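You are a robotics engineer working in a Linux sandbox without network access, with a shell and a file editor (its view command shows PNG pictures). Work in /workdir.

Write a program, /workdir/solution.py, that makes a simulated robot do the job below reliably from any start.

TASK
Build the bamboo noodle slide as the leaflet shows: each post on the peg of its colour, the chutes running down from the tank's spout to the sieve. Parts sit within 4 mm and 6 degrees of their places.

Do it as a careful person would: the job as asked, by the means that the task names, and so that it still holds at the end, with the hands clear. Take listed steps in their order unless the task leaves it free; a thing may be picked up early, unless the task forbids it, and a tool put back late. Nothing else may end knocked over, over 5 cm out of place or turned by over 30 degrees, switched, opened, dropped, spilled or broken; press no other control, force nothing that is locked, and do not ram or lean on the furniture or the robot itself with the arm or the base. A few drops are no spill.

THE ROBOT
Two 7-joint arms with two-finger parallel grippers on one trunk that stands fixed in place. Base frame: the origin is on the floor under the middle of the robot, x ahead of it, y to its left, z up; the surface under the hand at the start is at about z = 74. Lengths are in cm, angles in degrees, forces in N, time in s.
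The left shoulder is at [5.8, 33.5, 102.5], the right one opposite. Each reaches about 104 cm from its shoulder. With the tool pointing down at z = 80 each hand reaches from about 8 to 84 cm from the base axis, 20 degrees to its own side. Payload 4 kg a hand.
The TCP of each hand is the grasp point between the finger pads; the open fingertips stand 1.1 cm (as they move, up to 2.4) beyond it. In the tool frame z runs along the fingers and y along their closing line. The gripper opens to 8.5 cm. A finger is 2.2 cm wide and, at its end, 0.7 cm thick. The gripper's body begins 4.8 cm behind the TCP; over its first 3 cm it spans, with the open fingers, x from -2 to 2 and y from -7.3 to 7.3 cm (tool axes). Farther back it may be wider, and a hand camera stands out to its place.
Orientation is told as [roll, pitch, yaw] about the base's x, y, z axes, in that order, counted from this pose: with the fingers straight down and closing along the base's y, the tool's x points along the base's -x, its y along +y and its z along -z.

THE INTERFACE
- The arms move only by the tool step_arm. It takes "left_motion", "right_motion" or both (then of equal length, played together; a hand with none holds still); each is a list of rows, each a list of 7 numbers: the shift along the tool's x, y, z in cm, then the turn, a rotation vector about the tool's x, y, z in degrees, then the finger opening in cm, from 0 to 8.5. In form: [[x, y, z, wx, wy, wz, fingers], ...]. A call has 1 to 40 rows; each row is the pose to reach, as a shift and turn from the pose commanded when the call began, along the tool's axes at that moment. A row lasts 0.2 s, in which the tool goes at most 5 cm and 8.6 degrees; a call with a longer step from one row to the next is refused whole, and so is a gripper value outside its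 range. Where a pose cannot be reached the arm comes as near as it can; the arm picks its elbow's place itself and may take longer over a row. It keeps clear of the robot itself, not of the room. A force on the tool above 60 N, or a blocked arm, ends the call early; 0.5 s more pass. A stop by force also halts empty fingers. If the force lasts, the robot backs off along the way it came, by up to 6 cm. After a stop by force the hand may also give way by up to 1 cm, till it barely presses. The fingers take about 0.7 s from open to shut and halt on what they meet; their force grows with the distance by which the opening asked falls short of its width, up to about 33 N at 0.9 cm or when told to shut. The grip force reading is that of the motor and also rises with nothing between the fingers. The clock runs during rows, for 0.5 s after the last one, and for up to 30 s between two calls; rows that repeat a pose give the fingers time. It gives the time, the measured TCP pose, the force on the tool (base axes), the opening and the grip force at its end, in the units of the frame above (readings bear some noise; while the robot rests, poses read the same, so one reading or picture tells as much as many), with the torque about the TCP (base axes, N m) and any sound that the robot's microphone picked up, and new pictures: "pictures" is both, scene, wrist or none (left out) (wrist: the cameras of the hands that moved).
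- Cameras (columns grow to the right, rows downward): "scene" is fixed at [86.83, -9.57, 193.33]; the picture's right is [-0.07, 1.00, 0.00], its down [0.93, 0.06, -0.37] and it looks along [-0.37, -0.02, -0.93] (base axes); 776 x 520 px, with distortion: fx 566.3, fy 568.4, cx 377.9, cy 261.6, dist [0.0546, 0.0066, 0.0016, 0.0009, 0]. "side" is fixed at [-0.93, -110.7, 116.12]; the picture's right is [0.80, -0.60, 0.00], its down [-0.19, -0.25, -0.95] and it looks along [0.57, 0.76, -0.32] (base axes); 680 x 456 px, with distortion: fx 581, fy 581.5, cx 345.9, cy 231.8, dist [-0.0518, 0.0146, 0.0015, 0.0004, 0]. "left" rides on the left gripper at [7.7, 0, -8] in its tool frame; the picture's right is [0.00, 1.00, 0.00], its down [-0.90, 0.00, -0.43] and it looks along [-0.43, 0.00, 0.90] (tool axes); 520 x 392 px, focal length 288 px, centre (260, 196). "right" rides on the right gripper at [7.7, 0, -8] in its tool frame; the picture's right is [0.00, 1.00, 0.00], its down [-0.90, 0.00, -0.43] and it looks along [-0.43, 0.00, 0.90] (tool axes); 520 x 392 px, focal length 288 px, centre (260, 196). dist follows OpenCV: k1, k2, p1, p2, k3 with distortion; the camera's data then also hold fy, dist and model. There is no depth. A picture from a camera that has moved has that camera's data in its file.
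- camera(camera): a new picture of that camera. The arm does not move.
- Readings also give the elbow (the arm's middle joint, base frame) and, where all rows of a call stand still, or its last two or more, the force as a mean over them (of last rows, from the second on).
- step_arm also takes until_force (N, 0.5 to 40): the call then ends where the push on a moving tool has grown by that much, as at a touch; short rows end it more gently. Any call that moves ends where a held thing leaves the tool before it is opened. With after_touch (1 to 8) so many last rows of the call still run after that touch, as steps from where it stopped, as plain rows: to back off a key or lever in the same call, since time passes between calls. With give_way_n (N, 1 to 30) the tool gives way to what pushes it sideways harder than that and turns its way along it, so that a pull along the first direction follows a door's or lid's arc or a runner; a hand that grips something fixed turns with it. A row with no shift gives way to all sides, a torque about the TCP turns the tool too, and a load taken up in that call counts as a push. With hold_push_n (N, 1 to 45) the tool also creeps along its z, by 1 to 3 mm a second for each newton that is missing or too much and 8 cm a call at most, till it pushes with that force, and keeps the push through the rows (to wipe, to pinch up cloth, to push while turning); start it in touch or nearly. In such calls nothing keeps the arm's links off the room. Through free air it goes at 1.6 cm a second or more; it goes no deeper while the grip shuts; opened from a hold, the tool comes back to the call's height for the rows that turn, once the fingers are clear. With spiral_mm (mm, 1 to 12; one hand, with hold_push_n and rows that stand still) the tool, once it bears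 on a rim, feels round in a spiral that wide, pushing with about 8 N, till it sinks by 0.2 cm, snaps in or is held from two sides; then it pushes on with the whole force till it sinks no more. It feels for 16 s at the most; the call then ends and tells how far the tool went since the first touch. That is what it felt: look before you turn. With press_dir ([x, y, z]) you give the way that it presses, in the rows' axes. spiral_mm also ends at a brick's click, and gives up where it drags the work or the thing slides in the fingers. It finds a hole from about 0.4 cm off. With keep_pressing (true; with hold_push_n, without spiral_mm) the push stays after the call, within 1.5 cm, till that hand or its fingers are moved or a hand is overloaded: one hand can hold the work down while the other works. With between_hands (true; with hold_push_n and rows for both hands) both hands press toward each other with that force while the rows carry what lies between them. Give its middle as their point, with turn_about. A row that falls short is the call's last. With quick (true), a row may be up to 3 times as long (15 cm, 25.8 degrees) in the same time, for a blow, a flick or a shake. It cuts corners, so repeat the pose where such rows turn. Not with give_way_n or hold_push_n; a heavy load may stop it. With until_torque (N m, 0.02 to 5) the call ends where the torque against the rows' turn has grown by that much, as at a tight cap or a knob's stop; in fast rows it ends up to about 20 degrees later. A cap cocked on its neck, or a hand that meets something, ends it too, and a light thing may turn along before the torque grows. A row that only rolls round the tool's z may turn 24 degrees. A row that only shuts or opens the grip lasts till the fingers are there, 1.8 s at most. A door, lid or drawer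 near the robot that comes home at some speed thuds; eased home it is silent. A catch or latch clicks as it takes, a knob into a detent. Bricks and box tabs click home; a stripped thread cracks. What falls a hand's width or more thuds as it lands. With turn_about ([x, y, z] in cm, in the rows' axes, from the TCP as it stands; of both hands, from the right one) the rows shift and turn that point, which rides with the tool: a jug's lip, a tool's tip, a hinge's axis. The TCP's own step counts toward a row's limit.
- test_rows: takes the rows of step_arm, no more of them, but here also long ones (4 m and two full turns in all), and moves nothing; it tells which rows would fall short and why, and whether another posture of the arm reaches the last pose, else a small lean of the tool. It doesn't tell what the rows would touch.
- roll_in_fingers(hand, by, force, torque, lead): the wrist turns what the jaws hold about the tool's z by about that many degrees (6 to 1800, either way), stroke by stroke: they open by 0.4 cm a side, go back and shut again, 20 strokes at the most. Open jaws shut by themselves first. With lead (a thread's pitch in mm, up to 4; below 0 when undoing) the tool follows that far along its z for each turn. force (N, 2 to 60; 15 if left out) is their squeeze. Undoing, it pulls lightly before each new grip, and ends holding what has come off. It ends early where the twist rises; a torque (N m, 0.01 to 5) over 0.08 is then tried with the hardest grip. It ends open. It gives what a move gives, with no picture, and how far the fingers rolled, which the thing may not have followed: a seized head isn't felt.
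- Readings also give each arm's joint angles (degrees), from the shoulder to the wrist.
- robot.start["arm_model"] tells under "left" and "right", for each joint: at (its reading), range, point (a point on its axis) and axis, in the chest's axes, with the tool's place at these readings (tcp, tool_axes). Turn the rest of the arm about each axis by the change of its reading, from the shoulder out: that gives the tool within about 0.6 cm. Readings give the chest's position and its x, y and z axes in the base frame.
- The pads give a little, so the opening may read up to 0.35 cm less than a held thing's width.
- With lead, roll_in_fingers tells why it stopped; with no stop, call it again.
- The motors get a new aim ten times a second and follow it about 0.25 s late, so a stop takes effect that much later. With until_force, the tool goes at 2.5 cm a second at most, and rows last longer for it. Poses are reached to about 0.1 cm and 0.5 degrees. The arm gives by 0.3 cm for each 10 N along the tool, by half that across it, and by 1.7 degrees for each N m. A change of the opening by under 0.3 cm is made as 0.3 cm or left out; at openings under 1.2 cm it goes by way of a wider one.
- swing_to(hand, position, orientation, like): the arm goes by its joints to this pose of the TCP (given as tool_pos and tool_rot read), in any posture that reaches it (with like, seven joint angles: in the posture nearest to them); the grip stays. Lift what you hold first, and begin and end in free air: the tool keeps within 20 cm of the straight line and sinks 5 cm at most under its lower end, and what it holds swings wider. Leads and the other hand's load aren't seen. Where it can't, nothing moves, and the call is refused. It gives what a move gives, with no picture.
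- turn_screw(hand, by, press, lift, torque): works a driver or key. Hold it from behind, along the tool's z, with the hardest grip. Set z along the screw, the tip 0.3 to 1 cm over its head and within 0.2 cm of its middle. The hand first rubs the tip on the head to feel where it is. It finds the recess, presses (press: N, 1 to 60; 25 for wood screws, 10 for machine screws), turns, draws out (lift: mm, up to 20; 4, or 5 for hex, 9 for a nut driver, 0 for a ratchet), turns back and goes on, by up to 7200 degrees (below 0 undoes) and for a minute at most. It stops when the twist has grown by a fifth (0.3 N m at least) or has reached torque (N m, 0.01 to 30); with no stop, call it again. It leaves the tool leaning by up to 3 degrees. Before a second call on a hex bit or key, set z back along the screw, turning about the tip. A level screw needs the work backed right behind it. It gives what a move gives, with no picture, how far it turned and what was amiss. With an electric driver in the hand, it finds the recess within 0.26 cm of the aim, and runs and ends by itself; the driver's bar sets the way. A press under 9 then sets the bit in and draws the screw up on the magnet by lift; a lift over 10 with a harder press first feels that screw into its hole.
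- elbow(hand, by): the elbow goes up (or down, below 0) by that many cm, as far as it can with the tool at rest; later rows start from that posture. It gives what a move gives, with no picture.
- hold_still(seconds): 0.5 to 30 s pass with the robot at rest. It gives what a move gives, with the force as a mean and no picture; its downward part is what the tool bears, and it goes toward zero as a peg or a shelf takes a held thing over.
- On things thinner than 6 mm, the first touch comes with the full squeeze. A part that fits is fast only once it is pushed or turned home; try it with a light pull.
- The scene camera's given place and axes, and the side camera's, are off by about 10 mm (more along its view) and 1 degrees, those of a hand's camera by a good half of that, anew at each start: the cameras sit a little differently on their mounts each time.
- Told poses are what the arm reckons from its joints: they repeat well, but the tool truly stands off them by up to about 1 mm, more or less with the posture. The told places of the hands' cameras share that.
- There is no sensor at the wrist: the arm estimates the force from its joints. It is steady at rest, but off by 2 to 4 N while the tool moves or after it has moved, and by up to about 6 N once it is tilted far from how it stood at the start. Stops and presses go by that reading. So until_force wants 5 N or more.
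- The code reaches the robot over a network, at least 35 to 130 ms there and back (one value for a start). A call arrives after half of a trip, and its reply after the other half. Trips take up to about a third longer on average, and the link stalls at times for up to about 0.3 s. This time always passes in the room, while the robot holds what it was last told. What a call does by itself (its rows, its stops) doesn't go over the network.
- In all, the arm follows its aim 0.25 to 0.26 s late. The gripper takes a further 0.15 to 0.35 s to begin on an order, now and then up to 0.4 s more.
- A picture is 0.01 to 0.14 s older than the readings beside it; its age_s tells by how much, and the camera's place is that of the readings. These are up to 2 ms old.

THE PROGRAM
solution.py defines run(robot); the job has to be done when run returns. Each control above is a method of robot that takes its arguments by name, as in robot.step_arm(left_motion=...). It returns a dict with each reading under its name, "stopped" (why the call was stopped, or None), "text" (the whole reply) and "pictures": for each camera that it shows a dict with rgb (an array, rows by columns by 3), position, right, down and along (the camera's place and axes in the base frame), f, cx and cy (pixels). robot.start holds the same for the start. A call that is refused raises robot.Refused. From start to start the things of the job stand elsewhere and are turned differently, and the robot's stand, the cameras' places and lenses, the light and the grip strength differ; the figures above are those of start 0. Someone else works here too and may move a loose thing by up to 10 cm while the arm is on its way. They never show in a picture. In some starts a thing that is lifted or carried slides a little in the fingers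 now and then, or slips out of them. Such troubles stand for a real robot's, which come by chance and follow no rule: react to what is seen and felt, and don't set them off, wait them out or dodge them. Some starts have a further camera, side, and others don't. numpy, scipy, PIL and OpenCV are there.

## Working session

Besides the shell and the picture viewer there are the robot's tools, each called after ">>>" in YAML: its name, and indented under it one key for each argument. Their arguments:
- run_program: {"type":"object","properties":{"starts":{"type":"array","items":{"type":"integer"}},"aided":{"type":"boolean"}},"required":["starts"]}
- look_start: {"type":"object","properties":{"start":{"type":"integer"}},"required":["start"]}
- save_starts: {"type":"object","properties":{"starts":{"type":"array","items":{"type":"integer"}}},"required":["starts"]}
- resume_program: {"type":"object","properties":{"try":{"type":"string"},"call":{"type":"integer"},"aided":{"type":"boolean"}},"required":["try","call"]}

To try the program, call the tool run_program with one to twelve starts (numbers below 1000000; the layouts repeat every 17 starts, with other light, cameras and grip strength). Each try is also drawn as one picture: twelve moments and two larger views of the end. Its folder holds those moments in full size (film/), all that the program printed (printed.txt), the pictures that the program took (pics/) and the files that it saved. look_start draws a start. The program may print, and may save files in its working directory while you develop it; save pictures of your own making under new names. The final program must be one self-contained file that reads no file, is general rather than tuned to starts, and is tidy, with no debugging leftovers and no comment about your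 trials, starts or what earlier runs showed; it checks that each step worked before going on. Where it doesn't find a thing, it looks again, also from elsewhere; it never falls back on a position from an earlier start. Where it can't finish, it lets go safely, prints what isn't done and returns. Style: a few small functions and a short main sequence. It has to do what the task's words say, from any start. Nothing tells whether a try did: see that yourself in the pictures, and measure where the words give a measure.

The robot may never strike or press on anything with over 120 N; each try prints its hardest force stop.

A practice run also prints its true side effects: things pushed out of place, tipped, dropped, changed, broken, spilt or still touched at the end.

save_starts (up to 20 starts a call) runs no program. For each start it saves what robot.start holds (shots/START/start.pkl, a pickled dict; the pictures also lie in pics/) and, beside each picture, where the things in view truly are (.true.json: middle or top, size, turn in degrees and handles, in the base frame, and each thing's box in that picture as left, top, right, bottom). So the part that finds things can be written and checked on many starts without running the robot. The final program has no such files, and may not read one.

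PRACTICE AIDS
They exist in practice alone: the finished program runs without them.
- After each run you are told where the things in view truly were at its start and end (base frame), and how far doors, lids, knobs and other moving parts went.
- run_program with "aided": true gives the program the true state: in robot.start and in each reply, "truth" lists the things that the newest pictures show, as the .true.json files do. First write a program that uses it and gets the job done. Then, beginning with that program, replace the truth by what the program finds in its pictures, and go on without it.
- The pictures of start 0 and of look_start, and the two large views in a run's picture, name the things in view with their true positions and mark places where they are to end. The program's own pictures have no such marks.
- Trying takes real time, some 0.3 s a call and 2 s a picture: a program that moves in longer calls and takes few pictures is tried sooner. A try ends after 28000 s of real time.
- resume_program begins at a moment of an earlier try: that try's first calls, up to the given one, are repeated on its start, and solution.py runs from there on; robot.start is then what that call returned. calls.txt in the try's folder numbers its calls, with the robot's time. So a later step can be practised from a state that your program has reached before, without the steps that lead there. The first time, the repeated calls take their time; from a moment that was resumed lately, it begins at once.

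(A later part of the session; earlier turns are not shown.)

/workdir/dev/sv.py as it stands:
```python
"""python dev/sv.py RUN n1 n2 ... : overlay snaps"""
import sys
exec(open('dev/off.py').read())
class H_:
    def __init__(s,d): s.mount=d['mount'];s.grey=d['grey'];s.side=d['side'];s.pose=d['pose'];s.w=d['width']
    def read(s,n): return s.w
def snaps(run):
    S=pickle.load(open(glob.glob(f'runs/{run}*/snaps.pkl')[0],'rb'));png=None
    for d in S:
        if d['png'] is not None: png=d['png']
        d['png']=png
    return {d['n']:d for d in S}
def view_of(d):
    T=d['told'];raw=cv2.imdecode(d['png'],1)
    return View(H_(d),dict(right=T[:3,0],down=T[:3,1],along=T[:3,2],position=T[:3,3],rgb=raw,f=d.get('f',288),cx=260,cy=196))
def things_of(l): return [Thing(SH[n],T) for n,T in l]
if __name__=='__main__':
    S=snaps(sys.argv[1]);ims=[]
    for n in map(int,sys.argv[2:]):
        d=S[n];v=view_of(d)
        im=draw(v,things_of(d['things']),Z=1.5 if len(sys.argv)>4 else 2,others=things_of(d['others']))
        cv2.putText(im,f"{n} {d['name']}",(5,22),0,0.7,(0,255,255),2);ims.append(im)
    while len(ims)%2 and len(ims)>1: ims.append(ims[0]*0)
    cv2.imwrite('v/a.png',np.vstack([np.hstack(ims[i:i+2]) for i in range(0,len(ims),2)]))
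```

>>> run_program:
  starts: [0]
  aided: true

```text
start 0: the program ran to its end; ended at 653 s after 277 calls; force stops 0; side effects: slide chute2 is still touched; picture: runs/010_start0/film.png
truly, at the start (base frame, cm): noodle slide base middle [48.6, -19.4, 75.7], turned -91.0 degrees; red-banded bamboo post middle [51.0, 3.0, 77.3], turned -90.0 degrees; red-banded bamboo post middle [37.2, 14.3, 77.3], turned -138.0 degrees; yellow-banded bamboo post middle [51.0, 9.2, 79.2], turned -90.0 degrees; yellow-banded bamboo post middle [61.6, 36.2, 78.4], turned -4.0 degrees; blue-banded bamboo post middle [51.0, 15.4, 81.1], turned -90.0 degrees; blue-banded bamboo post middle [57.8, 15.4, 81.1], turned -90.0 degrees; white-banded bamboo post middle [51.0, 21.6, 82.8], turned -90.0 degrees; white-banded bamboo post middle [57.8, 21.6, 82.8], turned -90.0 degrees; bamboo chute middle [44.6, -49.6, 77.2], turned 90.0 degrees; bamboo chute middle [51.4, -49.6, 77.2], turned 90.0 degrees; bamboo chute middle [73.7, -59.7, 76.4], turned -122.0 degrees; bamboo water tank middle [35.6, 24.9, 78.5], turned -142.0 degrees; cane spout middle [54.3, 5.4, 75.4], turned -91.0 degrees; tank lid middle [49.2, 30.4, 75.3], turned -135.0 degrees; striped dipping cup middle [43.2, 11.7, 77.1], turned -90.0 degrees
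truly, at the end (base frame, cm): noodle slide base middle [48.6, -19.4, 75.7], turned -91.0 degrees; red-banded bamboo post middle [39.5, -17.3, 78.1], turned -72.0 degrees; red-banded bamboo post middle [39.3, -28.3, 78.1], turned 104.0 degrees; yellow-banded bamboo post middle [54.7, -30.0, 80.0], turned -95.0 degrees; yellow-banded bamboo post middle [43.7, -29.8, 80.0], turned -53.0 degrees; blue-banded bamboo post middle [56.9, -14.5, 81.9], turned -94.0 degrees; blue-banded bamboo post middle [56.6, -25.5, 81.9], turned 129.0 degrees; white-banded bamboo post middle [54.4, -7.3, 83.6], turned -91.0 degrees; white-banded bamboo post middle [59.6, -7.4, 83.6], turned -61.0 degrees; bamboo chute middle [49.3, -29.9, 85.8], turned 179.0 degrees; bamboo chute middle [39.4, -22.8, 82.0], turned 89.0 degrees; bamboo chute middle [56.7, -19.8, 90.8], turned -90.0 degrees; bamboo water tank middle [35.6, 24.9, 78.5], turned -142.0 degrees; cane spout middle [54.3, 5.4, 75.4], turned -91.0 degrees; tank lid middle [49.2, 30.4, 75.3], turned -135.0 degrees; striped dipping cup middle [49.3, -15.5, 77.9], turned -91.0 degrees
98 4 the red post is not in the fingers as it should be
113 5 the red post is not in the fingers as it should be
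212 12 the white post is not in the fingers as it should be
214 12 the white post is not in the fingers as it should be
247 14 the chute did not go home
253 14 the chute did not go home
259 14 the chute did not go home
265 14 the chute did not go home
271 14 the chute did not go home
277 14 the chute did not go home
Traceback (most recent call last):
  File "solution.py", line 1564, in run
    try: real_run(Proxy(robot))
         ~~~~~~~~^^^^^^^^^^^^^^
  File "solution.py", line 1519, in run
    build(bench, index)
    ~~~~~^^^^^^^^^^^^^^
  File "solution.py", line 1512, in build
    raise Trouble(f"{step.shape.name}: {reason}")
<run_path>.Trouble: chute: the chute did not go home
```

```bash
cd /workdir; grep -v "travel\|search" runs/010_start0/log.txt | cut -c1-230 | head -150
```

```text
[42 86s] base base [ 48.55 -19.33  75.72] yaw -91.2 tilt 0.0 [ 25.  -78.5  92.   40.5] leaflet [ 73.3  -15.45  87.46] yaw 3.6 tilt 0.0 post tray [46.03 12.38 74.95] yaw 0.0 tilt 0.0 chute tray [ 46.02 -50.79  74.4 ] yaw -0.1 tilt 
[42 86s] plan 0 right 0.2 tub [ 36.44 -43.55  76.85] yaw 179.8 tilt 0.0 [ 37.62 -48.03  78.95   4.54   1.2  194.84] [ 45.83 -10.03  79.76   0.1    4.68 268.82] False
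[44 115s] measure #1 0.63 [-0.02 -0.02  0.    0.    0.    0.02] tub [ 36.42 -43.57  76.85] yaw 179.9 tilt 0.0 
[46 120s] grasp None 0.59 0.93 31.7 [ 2.1 -1.6  1.2] [ 0.07  0.09  0.06  0.17  0.15 -0.14]
[49 124s] load #2 0.56 [ 0.01 -0.19  0.    0.66 -0.14 -0.09] tub [ 41.32 -10.1   80.23] yaw 178.6 tilt 0.6 
[49 124s] site #3 0.51 [-0.01 -0.05 -0.02  0.06 -0.06  0.03] base [ 48.54 -19.37  75.7 ] yaw -91.1 tilt 0.1 true [48.6, -19.4, 75.7] -91.0 0
[51 128s] touch stopped in row 7 (right hand): the force on the tool changed by as much as was asked; the commanded pose now lies on the row's line, as far along as the tool got 0.02 [-0.4 -0.2  1.5] [-0.02  0.05  0.02  0.14  0.13
[54 131s] measure #4 0.59 [ 0.07  0.1   0.03  0.23  0.26 -0.  ] tub [41.27 -9.9  77.67] yaw 178.9 tilt 0.3 
[54 131s] plan 1 right 0.0 cup [43.23 11.73 77.08] yaw 179.4 tilt 0.0 [ 43.23  11.73  79.21  -0.     0.   179.44] [ 49.3  -15.55  80.01   0.06  -0.08 283.85] False
[56 134s] measure #5 0.73 [ 0.02 -0.    0.    0.   -0.   -0.  ] cup [43.25 11.73 77.08] yaw 179.4 tilt 0.0 true [43.2, 11.7, 77.1] -90.0 0
[58 138s] grasp None 5.55 5.56 33.0 [ 1.  -0.5  0.3] [ 0.01  0.01 -0.04  0.2   0.1   0.14]
[61 143s] load #6 0.52 [-0.02 -0.    0.01  0.02 -0.05 -0.  ] cup [ 49.32 -15.62  80.39] yaw 179.0 tilt 0.1 true [49.3, -15.6, 80.4] -90.0 0
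[61 143s] site #7 0.67 [ 0.    0.01  0.02  0.   -0.01 -0.02] base [ 48.54 -19.36  75.72] yaw -91.2 tilt 0.1 true [48.6, -19.4, 75.7] -91.0 0
[63 146s] touch stopped in row 8 (right hand): the force on the tool changed by as much as was asked; the commanded pose now lies on the row's line, as far along as the tool got -0.01 [-0.5 -0.9  1.1] [ 0.04  0.03 -0.01 -0.05  0.0
[66 149s] measure #8 0.6 [ 0.05  0.05 -0.03  0.06 -0.06 -0.01] cup [ 49.35 -15.5   77.86] yaw 178.8 tilt 0.2 true [49.3, -15.5, 77.9] -91.0 0
[66 149s] plan 2 right 0.0 cup [29.13  5.21 76.71] yaw 179.5 tilt 12.4 [ 28.67   5.21  78.79   0.09 -12.35 179.49] [ 48.14 -23.33  80.02   0.07  -0.09 268.83] False
[68 152s] measure #9 0.63 [ 0.03  0.06  0.01  0.2  -0.33  0.08] cup [29.15  5.26 76.72] yaw 179.5 tilt 12.7 
[70 156s] grasp None 5.37 5.56 27.2 [ 0.5 -1.4  1.1] [ 0.03  0.02 -0.03 -0.29 -0.27  0.33]
[73 162s] load #10 0.45 [ 0.05 -0.03 -0.02 -0.25 -0.13 -0.01] cup [ 48.33 -23.31  80.4 ] yaw -136.0 tilt 0.3 
[73 162s] site #11 0.57 [ 0.04  0.03 -0.01  0.04 -0.04  0.03] base [ 48.58 -19.34  75.72] yaw -91.1 tilt 0.2 true [48.6, -19.4, 75.7] -91.0 0
[75 166s] touch stopped in row 8 (right hand): the force on the tool changed by as much as was asked; the commanded pose now lies on the row's line, as far along as the tool got -0.04 [ 0.7 -1.   2.5] [-0.01 -0.03 -0.04  0.04 -0.1
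[78 168s] measure #12 0.57 [-0.01 -0.01 -0.03  0.01 -0.02 -0.01] cup [ 48.17 -23.32  77.84] yaw -136.2 tilt 0.2 
[78 168s] plan 3 right 5.2 sieve [ 34.03 -57.26  76.37] yaw 179.8 tilt 0.0 [ 34.01 -61.54  79.88   0.    -0.   179.77] [ 44.26 -12.97  82.41   0.11  -0.12 223.86] False
[80 172s] measure #13 0.8 [ 0.02 -0.07 -0.   -0.    0.    0.  ] sieve [ 34.05 -57.32  76.36] yaw 179.8 tilt 0.0 
[82 176s] grasp None 1.04 1.05 32.7 [ 1.7 -1.6  0.7] [-0.06  0.06 -0.02  0.1   0.1   0.27]
[85 181s] load #14 0.72 [ 0.12 -0.08  0.04  0.65  0.65 -0.1 ] sieve [36.84 -9.9  83.71] yaw -151.3 tilt 1.3 
[85 181s] site #15 0.55 [-0.01 -0.03  0.01  0.03  0.02  0.01] base [ 48.57 -19.37  75.71] yaw -91.1 tilt 0.2 true [48.6, -19.4, 75.7] -91.0 0
[85 181s] support #16 0.64 [ 0.02 -0.    0.01  0.15 -0.55 -0.  ] tub [41.29 -9.9  77.71] yaw 178.9 tilt 0.6 
[87 186s] touch stopped in row 13 (right hand): the force on the tool changed by as much as was asked; the commanded pose now lies on the row's line, as far along as the tool got 0.11 [0.7 0.6 1.1] [ 0.02 -0.04  0.11 -0.08 -0.03  
[90 189s] measure #17 0.76 [-0.05  0.07  0.11  0.    0.26 -0.  ] sieve [41.24 -9.85 79.01] yaw -151.1 tilt 0.2 
[90 189s] plan 4 left 2.4 red post [37.23 14.35 77.3 ] yaw -179.9 tilt 0.0 [ 37.32  14.19  78.09  12.97   7.53 120.12] [ 39.16 -28.27  78.86  -0.16 -15.1   -1.15] False
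[93 202s] measure #18 0.41 [-0.14 -0.01 -0.   -0.    0.    0.  ] red post [37.09 14.34 77.3 ] yaw -179.9 tilt 0.0 true [37.2, 14.3, 77.3] -138.0 0
[95 205s] grasp None 2.33 2.38 32.7 [-0.2  0.1  0.1] [-0.01  0.06 -0.03  0.25  0.37 -0.13]
[98 213s] load #19 0.23 [ 0.14  0.16 -0.05 -0.05  4.72  0.43] red post [ 39.25 -28.18  81.97] yaw 59.1 tilt 4.8 true [39.0, -28.3, 82.0] 101.0 0
[98 213s] TROUBLE 4 the red post is not in the fingers as it should be
[100 214s] load #20 0.27 [ 0.17  0.16  0.   -0.13  4.71  0.48] red post [ 39.37 -28.05  82.12] yaw 59.1 tilt 4.4 true [39.1, -28.2, 82.2] 101.0 1
[100 214s] site #21 0.48 [-0.03  0.08  0.04 -0.03  0.01  0.07] base [ 48.54 -19.28  75.75] yaw -91.1 tilt 0.1 true [48.6, -19.4, 75.7] -91.0 0
[102 218s] touch stopped in row 12 (left hand): the force on the tool changed by as much as was asked; the commanded pose now lies on the row's line, as far along as the tool got 0.25 [-1.3 -0.2  0.7] [ 0.03  0.01  0.25 -0.07  0.1
[103 220s] press None 0.0 [-3.5  5.4 11.5] [ 0.08  0.02  0.   -0.17  0.    0.17] time_s: 219.7 left_tool_pos: [38.99, -28.3, 78.92] left_tool_rot: [0.0, -19.4, -1.2] left_contact_force: [-3.5, 5.4, 11.5] left_mean force: [-3.24, 4
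[106 223s] measure #22 0.27 [-0.06 -0.07  0.1  -0.32  0.06  0.  ] red post [ 39.27 -28.25  78.21] yaw 58.9 tilt 0.2 true [39.3, -28.3, 78.1] 103.0 0
[106 223s] plan 5 left 3.4 red post [51.03  3.04 77.3 ] yaw 179.9 tilt 0.0 [ 51.03   3.04  79.02  -0.    -0.   224.94] [ 39.53 -17.2   79.85   0.1   -0.09  88.94] False
[108 233s] measure #23 0.44 [-0.03 -0.09  0.    0.    0.    0.  ] red post [51.    2.95 77.3 ] yaw 179.9 tilt 0.0 true [51.0, 3.0, 77.3] -90.0 0
[110 237s] grasp None 2.33 2.38 32.4 [-0.1  0.5 -0.8] [-0.06  0.02 -0.08 -0.42  0.14  0.14]
[113 242s] load #24 0.23 [-0.05 -0.21 -0.1   2.34 -1.13  0.03] red post [ 39.6  -17.34  82.16] yaw -166.0 tilt 2.6 true [39.7, -17.2, 82.3] -76.0 0
[113 242s] TROUBLE 5 the red post is not in the fingers as it should be
[115 245s] load #25 0.26 [-0.03 -0.23 -0.14  2.44 -1.16  0.04] red post [ 39.54 -17.37  82.05] yaw -165.9 tilt 2.7 true [39.6, -17.2, 82.2] -76.0 0
[115 245s] site #26 0.51 [ 0.05 -0.12  0.01 -0.02  0.02 -0.03] base [ 48.59 -19.4   75.75] yaw -91.1 tilt 0.1 true [48.6, -19.4, 75.7] -91.0 0
[117 249s] touch stopped in row 12 (left hand): the force on the tool changed by as much as was asked; the commanded pose now lies on the row's line, as far along as the tool got -0.11 [-2.3 -1.9  0.7] [-0.09 -0.08 -0.11 -0.51 -0.
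[118 250s] press None -0.12 [-5.2  0.9 14.3] [-0.08 -0.1  -0.12 -0.48 -0.19  0.1 ] time_s: 250.0 left_tool_pos: [39.6, -17.18, 79.94] left_tool_rot: [0.5, -2.5, -121.2] left_contact_force: [-5.2, 0.9, 14.3] left_mean force: [-5.09
[121 254s] measure #27 0.44 [-0.12 -0.06 -0.    0.41 -0.   -0.  ] red post [ 39.47 -17.39  78.13] yaw -166.1 tilt 0.5 true [39.5, -17.3, 78.1] -77.0 0
[121 254s] plan 6 right 0.0 yellow post [51.02  9.23 79.2 ] yaw -180.0 tilt 0.0 [ 51.02   9.23  81.52  -0.     0.   240.05] [ 54.83 -30.03  82.36   0.08  -0.07 268.91] False
[124 267s] measure #28 0.47 [ 0.01 -0.07  0.    0.   -0.    0.  ] yellow post [51.03  9.16 79.2 ] yaw -180.0 tilt 0.0 true [51.0, 9.2, 79.2] -90.0 0
[126 271s] grasp None 2.41 2.38 32.6 [ 1.  -2.7 -0.2] [-0.02 -0.06 -0.12 -0.3   0.29  0.05]
[130 279s] load #29 0.28 [-0.02 -0.11  0.03  1.45 -0.67  0.03] yellow post [ 54.99 -30.06  84.2 ] yaw 179.2 tilt 1.3 true [55.0, -29.9, 84.2] -91.0 0
[130 279s] site #30 0.57 [-0.    0.05  0.03  0.   -0.02 -0.07] base [ 48.6  -19.34  75.78] yaw -91.2 tilt 0.1 true [48.6, -19.4, 75.7] -91.0 0
[132 283s] touch stopped in row 12 (right hand): the force on the tool changed by as much as was asked; the commanded pose now lies on the row's line, as far along as the tool got -0.01 [ 1.1 -0.1  0.3] [-0.03 -0.02 -0.01  0.24 -0
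[133 284s] press None -0.03 [-2.8 -2.1 15. ] [-0.01 -0.01 -0.03  0.24 -0.13 -0.06] time_s: 284.0 left_tool_pos: [41.69, 62.04, 108.11] left_tool_rot: [0.1, -0.2, -179.7] left_contact_force: [-0.3, -0.8, -0.7] left_mean force: [-0.
[136 288s] measure #31 0.45 [ 0.01  0.07 -0.03  0.86 -0.47 -0.  ] yellow post [ 54.8  -29.97  80.04] yaw 178.8 tilt 1.1 true [54.7, -30.0, 80.0] -91.0 0
[136 288s] plan 7 left 0.4 yellow post [61.64 36.24 78.4 ] yaw 180.0 tilt 0.0 [ 61.46  36.19  80.69   3.88 -14.49 194.98] [ 43.73 -29.59  82.34 -13.06  -7.33 118.82] False
[139 297s] measure #32 0.42 [-0.   -0.07  0.    0.    0.    0.02] yellow post [61.64 36.17 78.4 ] yaw 180.0 tilt 0.0 true [61.6, 36.2, 78.4] -4.0 0
[141 301s] grasp None 2.37 2.38 32.9 [ 0.4 -0.6  1.6] [-0.05 -0.03 -0.08  0.13  0.24 -0.16]
[144 310s] load #33 0.29 [-0.12 -0.01  0.02 -0.38 -0.86 -0.09] yellow post [ 43.65 -29.73  84.05] yaw 133.8 tilt 0.8 true [43.7, -29.7, 84.1] -50.0 0
[144 310s] site #34 0.48 [-0.11 -0.09  0.05 -0.02 -0.01 -0.11] base [ 48.51 -19.44  75.82] yaw -91.3 tilt 0.1 true [48.6, -19.4, 75.7] -91.0 0
[146 314s] touch stopped in row 12 (left hand): the force on the tool changed by as much as was asked; the commanded pose now lies on the row's line, as far along as the tool got -0.07 [0.  0.4 0.5] [-0.01 -0.   -0.07  0.05 -0.12 
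[147 315s] press None -0.09 [-3.6  5.5 13.6] [-0.01 -0.02 -0.09 -0.05 -0.29 -0.  ] time_s: 315.2 left_tool_pos: [43.71, -29.78, 82.36] left_tool_rot: [0.1, 14.6, 149.0] left_contact_force: [-3.6, 5.5, 13.6] left_mean force: [-2.57
[150 318s] measure #35 0.45 [-0.01 -0.03  0.05 -0.1  -0.3  -0.03] yellow post [ 43.68 -29.87  80.15] yaw 133.7 tilt 0.4 true [43.7, -29.8, 80.0] -50.0 0
[150 318s] plan 8 right 2.9 chute [ 51.45 -49.59  77.22] yaw 90.0 tilt 0.0 [ 51.45 -47.92  79.55   0.    -0.    90.  ] [ 39.32 -21.3   84.25   0.06  -0.1   89.07] False
[153 332s] measure #36 0.63 [-0.03 -0.11  0.   -0.   -0.   -0.01] chute [ 51.41 -49.7   77.22] yaw 90.0 tilt 0.0 true [51.4, -49.6, 77.2] 90.0 0
[155 336s] grasp None 4.14 4.16 32.9 [ 0.5 -0.9  0.2] [ 0.   -0.07 -0.01 -0.3  -0.1   0.18]
[158 342s] load #37 0.69 [-0.04 -0.04  0.18  0.24 -0.13  0.  ] chute [ 35.32 -20.78  85.49] yaw 89.4 tilt 0.3 true [35.3, -20.7, 85.3] 89.0 0
[158 342s] site #38 0.49 [ 0.07  0.12 -0.05 -0.05  0.04  0.12] base [ 48.57 -19.31  75.77] yaw -91.2 tilt 0.1 true [48.6, -19.4, 75.7] -91.0 0
[158 342s] support #39 0.41 [ 0.08  0.09  0.   -0.35  0.   -0.  ] red post [ 39.53 -17.18  78.16] yaw -166.2 tilt 0.1 true [39.5, -17.3, 78.1] -77.0 0
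[158 342s] support #40 0.0 [ 0.  0.  0.  0. -0.  0.] red post [ 39.29 -28.26  78.25] yaw 58.9 tilt 0.3 true [39.3, -28.3, 78.1] 103.0 0
[160 346s] touch stopped in row 10 (right hand): the force on the tool changed by as much as was asked; the commanded pose now lies on the row's line, as far along as the tool got 0.33 [ 0.7 -2.1  1. ] [-0.02 -0.01  0.33 -0.18 -0.
[161 363s] press None 0.24 [3.5 2.9 5.3] [-0.02 -0.25  0.24  0.12 -0.27  0.31] time_s: 363.2 left_tool_pos: [42.09, 61.97, 107.91] left_tool_rot: [-0.1, -0.1, 179.8] left_contact_force: [1.9, -1.0, -1.1] left_mean force: [1.61, -0
[164 367s] measure #41 0.71 [ 0.03 -0.1   0.3  -0.07 -0.39  0.07] chute [ 39.42 -22.89  82.17] yaw 88.8 tilt 0.5 true [39.4, -22.9, 82.0] 89.0 0
[164 367s] plan 9 right 0.0 chute [ 44.63 -49.59  77.22] yaw 90.0 tilt 0.0 [ 44.63 -47.92  79.55   0.     0.    89.98] [ 47.63 -29.83  88.01   0.01  -0.06 178.62] False
[166 370s] measure #42 0.72 [-0.03 -0.09 -0.   -0.   -0.    0.02] chute [ 44.6  -49.68  77.22] yaw 90.0 tilt 0.0 true [44.6, -49.6, 77.2] 90.0 0
[168 374s] grasp None 4.14 4.16 32.7 [1.2 0.4 0.5] [-0.04 -0.01 -0.02 -0.1  -0.   -0.3 ]
[171 381s] load #43 0.69 [ 0.15 -0.03  0.17  2.81  0.27  0.22] chute [ 51.68 -25.82  89.2 ] yaw 178.5 tilt 2.5 true [51.5, -25.9, 89.0] 178.0 0
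[171 381s] site #44 0.58 [-0.01 -0.04 -0.01 -0.    0.01  0.1 ] base [ 48.54 -19.35  75.76] yaw -91.1 tilt 0.1 true [48.6, -19.4, 75.7] -91.0 0
[171 381s] support #45 0.0 [ 0.  0.  0. -0. -0.  0.] yellow post [ 43.76 -29.79  80.09] yaw 133.9 tilt 0.4 true [43.7, -29.8, 80.0] -50.0 0
[171 381s] support #46 0.56 [ 0.01  0.01  0.   -0.04  0.02 -0.  ] yellow post [ 54.77 -29.96  80.03] yaw 178.9 tilt 1.0 true [54.7, -30.0, 80.0] -91.0 0
[173 384s] touch stopped in row 7 (right hand): the force on the tool changed by as much as was asked; the commanded pose now lies on the row's line, as far along as the tool got 1.39 [ 1.  -1.1 -0.1] [ 0.05 -0.06  1.39 -0.01 -0.3
[174 398s] press stopped in row 4 (right hand): it sank and bears again, or is held from two sides; the commanded pose is now the measured one 0.2 [ 2.4  0.  -0.1] [0.28 0.33 0.2  0.3  0.19 0.04] time_s: 397.6 left_tool_pos: [42.0
[177 401s] measure #47 0.73 [ 0.06  0.01  0.29 -0.75  0.1  -0.02] chute [ 49.37 -29.86  85.96] yaw 178.8 tilt 0.7 true [49.3, -29.9, 85.8] 179.0 0
[177 401s] plan 10 right 0.1 blue post [50.97 15.42 81.1 ] yaw 179.9 tilt 0.0 [ 50.97  15.42  85.32  -0.     0.   134.93] [ 56.88 -14.49  86.18   0.01  -0.05 268.94] False
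[179 404s] measure #48 0.41 [ 0.    0.08 -0.    0.   -0.   -0.  ] blue post [50.98 15.5  81.1 ] yaw 179.9 tilt 0.0 true [51.0, 15.4, 81.1] -90.0 0
[181 408s] grasp None 2.33 2.38 32.2 [1.  0.3 1. ] [-0.07  0.   -0.05 -0.35  0.21  0.13]
[184 413s] load #49 0.3 [-0.07  0.22 -0.13 -1.13 -1.02 -0.07] blue post [ 56.84 -14.31  85.98] yaw 179.0 tilt 1.8 true [56.9, -14.5, 86.1] -91.0 0
[184 413s] site #50 0.47 [-0.01 -0.01 -0.06  0.01 -0.09 -0.05] base [ 48.53 -19.35  75.69] yaw -91.1 tilt 0.1 true [48.6, -19.4, 75.7] -91.0 0
[186 417s] touch stopped in row 12 (right hand): the force on the tool changed by as much as was asked; the commanded pose now lies on the row's line, as far along as the tool got -0.04 [ 0.4 -0.8  0.5] [-0.    0.   -0.04  0.06 -0
[187 418s] press None -0.05 [-3.  -0.9 13.7] [ 0.02  0.01 -0.05 -0.01 -0.05  0.15] time_s: 418.3 left_tool_pos: [42.06, 61.97, 107.92] left_tool_rot: [-0.1, -0.1, 179.8] left_contact_force: [0.3, -0.1, -0.9] left_mean force: [0.25
[190 422s] measure #51 0.39 [-0.02 -0.    0.01 -0.56 -0.4  -0.  ] blue post [ 56.81 -14.44  81.92] yaw 178.9 tilt 0.8 true [56.9, -14.5, 81.9] -91.0 0
[190 422s] plan 11 right 0.4 blue post [57.77 15.43 81.1 ] yaw -180.0 tilt 0.0 [ 57.64  15.3   85.29  10.61 -10.61 225.  ] [ 56.65 -25.31  86.09 -14.98   0.16  88.87] False
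[192 427s] measure #52 0.47 [ 0.07 -0.01 -0.    0.    0.   -0.  ] blue post [57.84 15.42 81.1 ] yaw 180.0 tilt 0.0 true [57.8, 15.4, 81.1] -90.0 0
[194 430s] grasp None 2.33 2.38 32.7 [0.7 0.4 0.4] [-0.05 -0.   -0.05 -0.14  0.   -0.13]
[197 440s] load #53 0.32 [-0.06  0.28 -0.08 -1.32 -0.25 -0.1 ] blue post [ 56.65 -25.35  85.96] yaw 43.8 tilt 1.8 true [56.6, -25.5, 86.1] 134.0 0
[197 440s] site #54 0.53 [ 0.01  0.06  0.01 -0.07 -0.04 -0.03] base [ 48.54 -19.29  75.68] yaw -91.1 tilt 0.2 true [48.6, -19.4, 75.7] -91.0 0
[199 444s] touch stopped in row 12 (right hand): the force on the tool changed by as much as was asked; the commanded pose now lies on the row's line, as far along as the tool got -0.04 [ 1.5 -0.9  1.4] [-0.04 -0.05 -0.04  0.13  0
[200 445s] press None -0.04 [-1.  -0.9 13.6] [ 0.03  0.02 -0.04 -0.07  0.1  -0.01] time_s: 445.0 left_tool_pos: [42.06, 61.97, 107.92] left_tool_rot: [-0.1, -0.1, 179.8] left_contact_force: [-0.6, 0.9, -1.0] left_mean force: [-0.6
[203 448s] measure #55 0.66 [-0.02 -0.05  0.01 -0.62  0.1  -0.01] blue post [ 56.65 -25.41  81.92] yaw 43.9 tilt 0.7 true [56.6, -25.5, 81.9] 134.0 0
[203 448s] plan 12 left 0.4 white post [57.76 21.64 82.8 ] yaw 180.0 tilt 0.0 [ 57.89  21.78  88.69 -10.61  10.61 224.99] [ 59.6   -7.08  89.5  -15.04   0.12 268.84] False
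[207 460s] measure #56 0.46 [-0.02 -0.14 -0.   -0.    0.   -0.  ] white post [57.74 21.5  82.8 ] yaw 180.0 tilt 0.0 true [57.8, 21.6, 82.8] -90.0 0
[209 464s] grasp None 2.33 2.38 32.6 [ 0.2 -0.1 -0.2] [ 0.04  0.05  0.03  0.07  0.07 -0.03]
[212 469s] load #57 0.23 [ 0.01 -0.07  0.1   1.1  -0.19  0.04] white post [59.54 -7.3  87.82] yaw -151.2 tilt 1.0 true [59.5, -7.2, 87.7] -61.0 0
[212 469s] TROUBLE 12 the white post is not in the fingers as it should be
[214 470s] load #58 0.23 [-0.   -0.06  0.11  1.14 -0.22  0.03] white post [59.67 -7.18 87.83] yaw -151.2 tilt 1.3 true [59.7, -7.1, 87.8] -61.0 0
[214 470s] TROUBLE 12 the white post is not in the fingers as it should be
[216 471s] load #59 0.25 [-0.   -0.07  0.1   1.12 -0.2   0.03] white post [59.67 -7.18 87.81] yaw -151.2 tilt 1.3 true [59.7, -7.1, 87.7] -61.0 0
[216 471s] site #60 0.46 [-0.03 -0.08  0.03  0.06  0.05  0.14] base [ 48.54 -19.39  75.71] yaw -91.0 tilt 0.1 true [48.6, -19.4, 75.7] -91.0 0
[218 475s] touch stopped in row 12 (left hand): the force on the tool changed by as much as was asked; the commanded pose now lies on the row's line, as far along as the tool got 0.09 [0.  0.  0.8] [ 0.03  0.03  0.09 -0.29  0.13 -
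[219 477s] press None 0.07 [-1.7  0.6 12.4] [ 0.04 -0.14  0.07 -0.29  0.13 -0.24] time_s: 476.7 left_tool_pos: [59.66, -7.31, 89.46] left_tool_rot: [0.3, -16.4, -106.3] left_contact_force: [-1.7, 0.6, 12.4] left_mean force: [-1.31
[222 480s] measure #61 0.37 [ 0.03  0.04  0.05  1.04 -0.11  0.01] white post [59.61 -7.46 83.68] yaw -151.0 tilt 1.1 true [59.6, -7.4, 83.6] -61.0 0
[222 480s] plan 13 left 0.0 white post [50.98 21.63 82.8 ] yaw 180.0 tilt 0.0 [ 50.98  21.63  88.72  -0.    -0.   179.97] [54.38 -7.27 89.54  0.01 -0.13 29.01] False
[224 485s] measure #62 0.46 [-0.05 -0.05 -0.    0.    0.    0.  ] white post [50.93 21.58 82.8 ] yaw 180.0 tilt 0.0 true [51.0, 21.6, 82.8] -90.0 0
[226 488s] grasp None 2.41 2.38 33.0 [-0.7  0.2 -0.1] [ 0.03  0.03 -0.06  0.    0.1   0.07]
[229 493s] load #63 0.33 [-0.11 -0.07  0.08  0.25 -1.04 -0.02] white post [54.43 -7.31 87.76] yaw 179.1 tilt 1.0 true [54.5, -7.3, 87.7] -91.0 0
[229 493s] site #64 0.37 [ 0.06 -0.1   0.03  0.04  0.01 -0.27] base [ 48.54 -19.46  75.73] yaw -91.3 tilt 0.1 true [48.6, -19.4, 75.7] -91.0 0
[231 497s] touch stopped in row 11 (left hand): the force on the tool changed by as much as was asked; the commanded pose now lies on the row's line, as far along as the tool got 0.05 [ 0.4 -0.1  1.1] [-0.02  0.02  0.05 -0.09 -0.2
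[232 498s] press None 0.04 [-1.2  2.3 12.6] [ 0.05 -0.01  0.04  0.01 -0.11 -0.18] time_s: 498.1 left_tool_pos: [54.57, -7.34, 89.59] left_tool_rot: [0.2, -0.7, 178.5] left_contact_force: [-1.2, 2.3, 12.6] left_mean force: [-1.21, 
[235 502s] measure #65 0.52 [ 0.01  0.05  0.02  0.02 -0.62  0.  ] white post [54.38 -7.32 83.67] yaw 178.7 tilt 0.7 true [54.4, -7.3, 83.6] -91.0 0
[235 502s] plan 14 right 5.1 chute [ 73.75 -59.64  76.42] yaw -121.4 tilt 0.0 [ 74.35 -58.65  78.65  25.62 -15.61  58.64] [ 56.72 -18.81  91.7   30.05  -0.49  89.31] False
[238 514s] measure #66 0.86 [-0.14 -0.13  0.    0.    0.   -0.21] chute [ 73.61 -59.77  76.42] yaw -121.6 tilt 0.0 true [73.7, -59.7, 76.4] -122.0 0
[240 518s] grasp None 4.14 4.16 32.6 [-1.1 -0.3  0.6] [-0.02  0.01 -0.12 -0.3   0.28  0.08]
[243 524s] load #67 0.69 [-0.01  0.06  0.08 -0.26 -0.25  0.06] chute [ 61.24 -19.77  93.04] yaw -90.8 tilt 0.3 true [61.2, -19.7, 93.0] -91.0 0
[243 524s] site #68 0.56 [ 0.    0.12 -0.01 -0.04 -0.    0.14] base [ 48.54 -19.37  75.72] yaw -91.1 tilt 0.1 true [48.6, -19.4, 75.7] -91.0 0
[243 524s] support #69 0.0 [ 0.  0.  0. -0. -0.  0.] blue post [ 56.83 -14.46  81.95] yaw 178.9 tilt 0.8 true [56.9, -14.5, 81.9] -91.0 0
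[243 524s] support #70 0.0 [ 0.  0.  0. -0.  0.  0.] blue post [ 56.66 -25.49  81.94] yaw 43.9 tilt 0.6 true [56.6, -25.5, 81.9] 134.0 0
[245 528s] touch stopped in row 7 (right hand): the force on the tool changed by as much as was asked; the commanded pose now lies on the row's line, as far along as the tool got 1.3 [0.6 0.1 1.4] [ 0.1  -0.    1.3  -0.17  0.04  0
[246 545s] press None 1.29 [0.3 0.9 7.2] [ 0.14 -0.    1.29  0.13 -0.3  -0.04] time_s: 545.2 left_tool_pos: [42.0, 62.01, 108.02] left_tool_rot: [0.0, -0.1, 179.8] left_contact_force: [-1.2, 0.0, -0.2] left_mean force: [-0.8, 0.18
[247 546s] TROUBLE 14 the chute did not go home
[249 548s] load #71 0.68 [-0.   -0.    0.   -0.48 -0.04 -0.14] chute [ 61.18 -19.86  92.92] yaw -90.7 tilt 0.3 true [61.2, -19.8, 92.9] -91.0 0
[249 548s] site #72 0.55 [ 0.01  0.01 -0.01 -0.04  0.    0.  ] base [ 48.55 -19.37  75.71] yaw -91.1 tilt 0.1 true [48.6, -19.4, 75.7] -91.0 0
[249 548s] support #73 0.0 [ 0.  0.  0. -0. -0.  0.] blue post [ 56.84 -14.45  81.93] yaw 178.9 tilt 0.8 true [56.8, -14.5, 81.9] -92.0 0
[249 548s] support #74 0.0 [ 0.  0.  0. -0. -0. -0.] blue post [ 56.67 -25.49  81.93] yaw 43.9 tilt 0.6 true [56.6, -25.5, 81.9] 132.0 0
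[251 553s] touch stopped in row 11 (right hand): the force on the tool changed by as much as was asked; the commanded pose now lies on the row's line, as far along as the tool got 0.27 [ 1.8  0.3 -0.6] [-0.03 -0.06  0.27 -0.31 -0.
[252 554s] press None 0.26 [ 0.1 -1.7 14.3] [ 0.07 -0.05  0.26 -0.31 -0.35 -0.18] time_s: 554.3 left_tool_pos: [41.99, 62.01, 108.03] left_tool_rot: [0.0, 0.0, 179.8] left_contact_force: [-0.8, 0.3, -0.5] left_mean force: [-0.82, 
[253 556s] TROUBLE 14 the chute did not go home
[255 558s] load #75 0.69 [-0.01 -0.02  0.05 -0.36  0.22 -0.03] chute [ 61.18 -19.85  92.96] yaw -90.3 tilt 0.3 true [61.2, -19.8, 92.9] -90.0 0
[255 558s] site #76 0.57 [-0.03  0.01  0.   -0.02  0.01 -0.02] base [ 48.52 -19.36  75.72] yaw -91.1 tilt 0.1 true [48.6, -19.4, 75.7] -91.0 0
[255 558s] support #77 0.0 [ 0.  0.  0. -0.  0. -0.] blue post [ 56.81 -14.44  81.94] yaw 178.9 tilt 0.8 true [56.9, -14.5, 81.9] -92.0 0
[255 558s] support #78 0.0 [ 0.  0.  0. -0. -0.  0.] blue post [ 56.64 -25.48  81.94] yaw 43.9 tilt 0.7 true [56.6, -25.5, 81.9] 133.0 0
[257 562s] touch stopped in row 7 (right hand): the force on the tool changed by as much as was asked; the commanded pose now lies on the row's line, as far along as the tool got 1.33 [ 0.7 -0.4  0. ] [-0.   -0.    1.33 -0.15 -0.1
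[258 579s] press None 1.32 [-1.1 -0.7  7.7] [ 0.05  0.05  1.32 -0.05 -0.05 -0.14] time_s: 578.8 left_tool_pos: [42.02, 62.01, 108.01] left_tool_rot: [0.0, -0.1, 179.8] left_contact_force: [-0.4, -0.5, -0.8] left_mean force: [-0.42
[259 580s] TROUBLE 14 the chute did not go home
[261 582s] load #79 0.71 [ 0.03  0.08 -0.03 -0.23 -0.17  0.02] chute [ 52.24 -19.76  92.93] yaw -90.6 tilt 0.3 true [52.2, -19.8, 92.8] -90.0 0
[261 582s] site #80 0.6 [ 0.13  0.12 -0.01 -0.01  0.01  0.47] base [ 48.65 -19.31  75.7 ] yaw -90.7 tilt 0.1 true [48.6, -19.4, 75.7] -91.0 0
[261 582s] support #81 0.0 [ 0.  0.  0. -0. -0.  0.] blue post [ 56.89 -14.32  81.92] yaw 179.3 tilt 0.8 true [56.8, -14.5, 81.9] -93.0 0
[261 582s] support #82 0.0 [ 0.  0.  0.  0. -0. -0.] blue post [ 56.82 -25.36  81.92] yaw 44.3 tilt 0.7 true [56.6, -25.5, 81.9] 132.0 0
```

View /workdir/runs/010_start0/film.png

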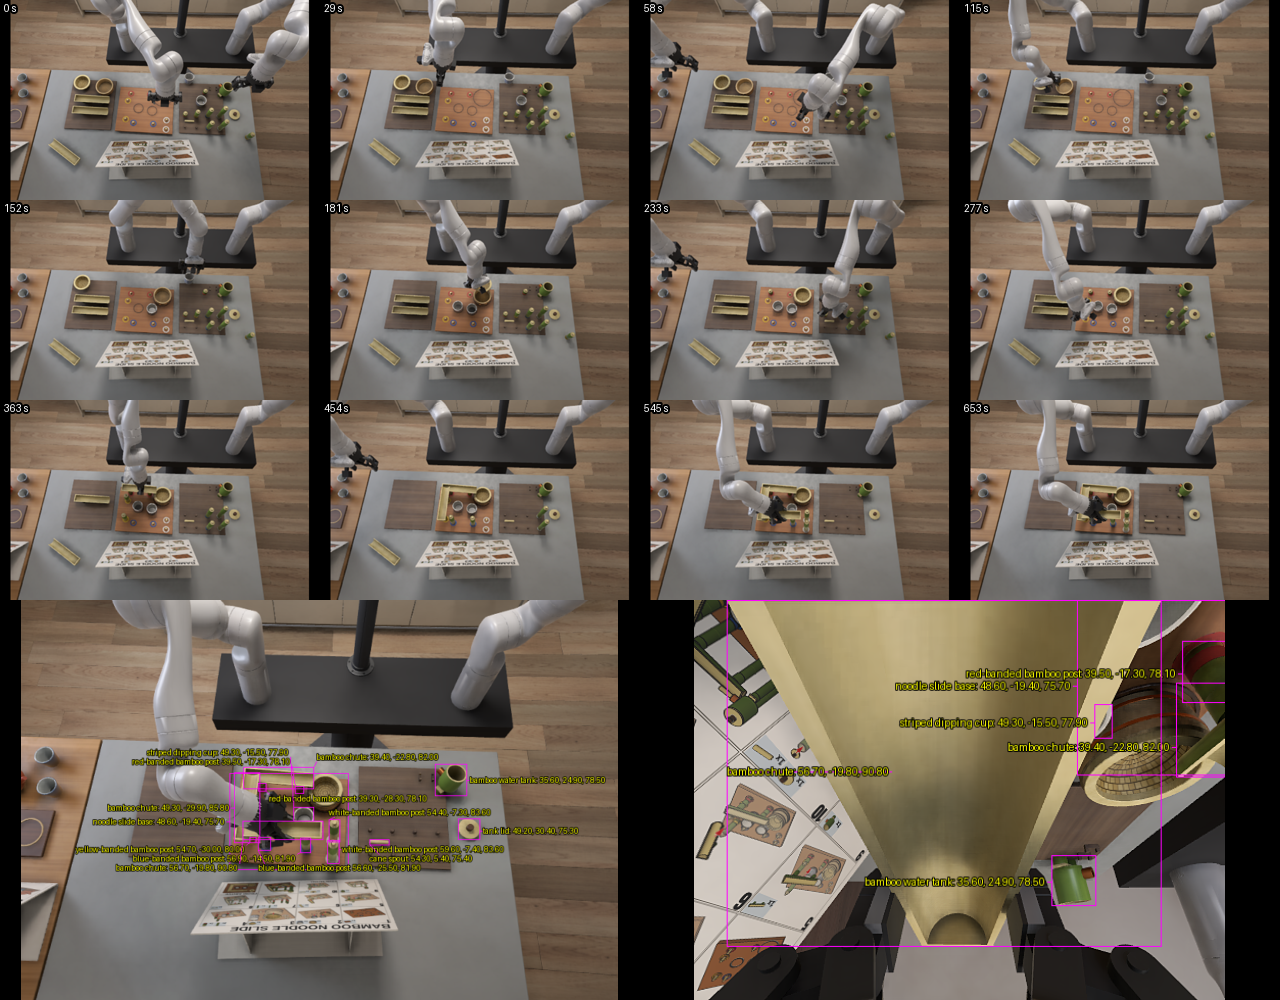

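```bash
cd /workdir; sed -i 's/f=d.get(.f.,288)/f=288.3/' dev/sv.py; python dev/sv.py 010_start0 19 29 27 55; for n in 161 174 246 252; do grep "^$n " runs/010_start0/replies.txt | cut -c1-260; grep "^$n " runs/010_start0/replies.txt | grep -o "chest axes.*" | cut -c50-700; done; head -c 1500 shots/0/pics/000_scene.true.json
```

```text
161 step_arm {'right_motion': (4, [0.0, 0.0, 0.0, -0.0, 0.0, -0.0, 2.96]), 'hold_push_n': 14, 'press_dir': [-0.0029087429162683543, -0.0035232419255315853, 0.999989562936024], 'spiral_mm': 4} time_s: 363.2 | left_tool_pos: [42.09, 61.97, 107.91] | left_tool_ro
, [0.0, 0.0001, 1.0]]
174 step_arm {'right_motion': (4, [0.0, 0.0, 0.0, 0.0, -0.0, -0.0, 2.96]), 'hold_push_n': 14, 'press_dir': [-0.00942851113933751, -0.04910743952247536, 0.9987489987785926], 'spiral_mm': 4} time_s: 397.6 | left_tool_pos: [42.09, 61.96, 107.91] | left_tool_rot: 
.0, 0.0, 1.0]] | stopped in row 4 (right hand): it sank and bears again, or is held from two sides; the commanded pose is now the measured one
246 step_arm {'right_motion': (4, [0.0, -0.0, 0.0, 0.0, 0.0, 0.0, 2.96]), 'hold_push_n': 14, 'press_dir': [0.5067607290966748, -0.003653578260291398, 0.8620790072906903], 'spiral_mm': 4} time_s: 545.2 | left_tool_pos: [42.0, 62.01, 108.02] | left_tool_rot: [0.
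 [-0.0002, 0.0, 1.0]]
252 step_arm {'right_motion': (4, [0.0, -0.0, 0.0, 0.0, 0.0, -0.0, 2.96]), 'hold_push_n': 14, 'press_dir': [0.5118050646786693, -0.0006550739339658538, 0.8591013599380476]} time_s: 554.3 | left_tool_pos: [41.99, 62.01, 108.03] | left_tool_rot: [0.0, 0.0, 179.8
 [-0.0003, 0.0, 1.0]]
{"time_s": 0.0, "things": [{"name": "noodle slide base", "centre": [48.6, -19.4, 75.7], "size": [31.6, 26.4, 3.4], "yaw": -91.0, "tilt": 0, "foot_top_z": [74.0, 77.4], "box": [271, 225, 425, 350]}, {"name": "red-banded bamboo post", "centre": [51.0, 3.0, 77.3], "size": [2.4, 2.4, 5.0], "yaw": -90.0, "tilt": 0, "foot_top_z": [74.8, 79.8], "box": [448, 289, 461, 305]}, {"name": "red-banded bamboo post", "centre": [37.2, 14.3, 77.3], "size": [2.4, 2.4, 5.0], "yaw": -138.0, "tilt": 0, "foot_top_z": [74.8, 79.8], "box": [499, 231, 513, 248]}, {"name": "yellow-banded bamboo post", "centre": [51.0, 9.2, 79.2], "size": [2.4, 2.4, 8.8], "yaw": -90.0, "tilt": 0, "foot_top_z": [74.8, 83.6], "box": [477, 284, 494, 307]}, {"name": "yellow-banded bamboo post", "centre": [61.6, 36.2, 78.4], "size": [2.4, 2.4, 8.8], "yaw": -4.0, "tilt": 0, "foot_top_z": [74.0, 82.8], "box": [609, 343, 636, 363]}, {"name": "blue-banded bamboo post", "centre": [51.0, 15.4, 81.1], "size": [2.4, 2.4, 12.6], "yaw": -90.0, "tilt": 0, "foot_top_z": [74.8, 87.4], "box": [506, 279, 530, 308]}, {"name": "blue-banded bamboo post", "centre": [57.8, 15.4, 81.1], "size": [2.4, 2.4, 12.6], "yaw": -90.0, "tilt": 0, "foot_top_z": [74.8, 87.4], "box": [507, 313, 531, 340]}, {"name": "white-banded bamboo post", "centre": [51.0, 21.6, 82.8], "size": [2.4, 2.4, 16.0], "yaw": -90.0, "tilt": 0, "foot_top_z": [74.8, 90.8], "box": [535, 275, 566, 309]}, {"name": "white-banded bamboo post", "centre": [57.8, 21.6, 82.8], "size": [2.4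,
```

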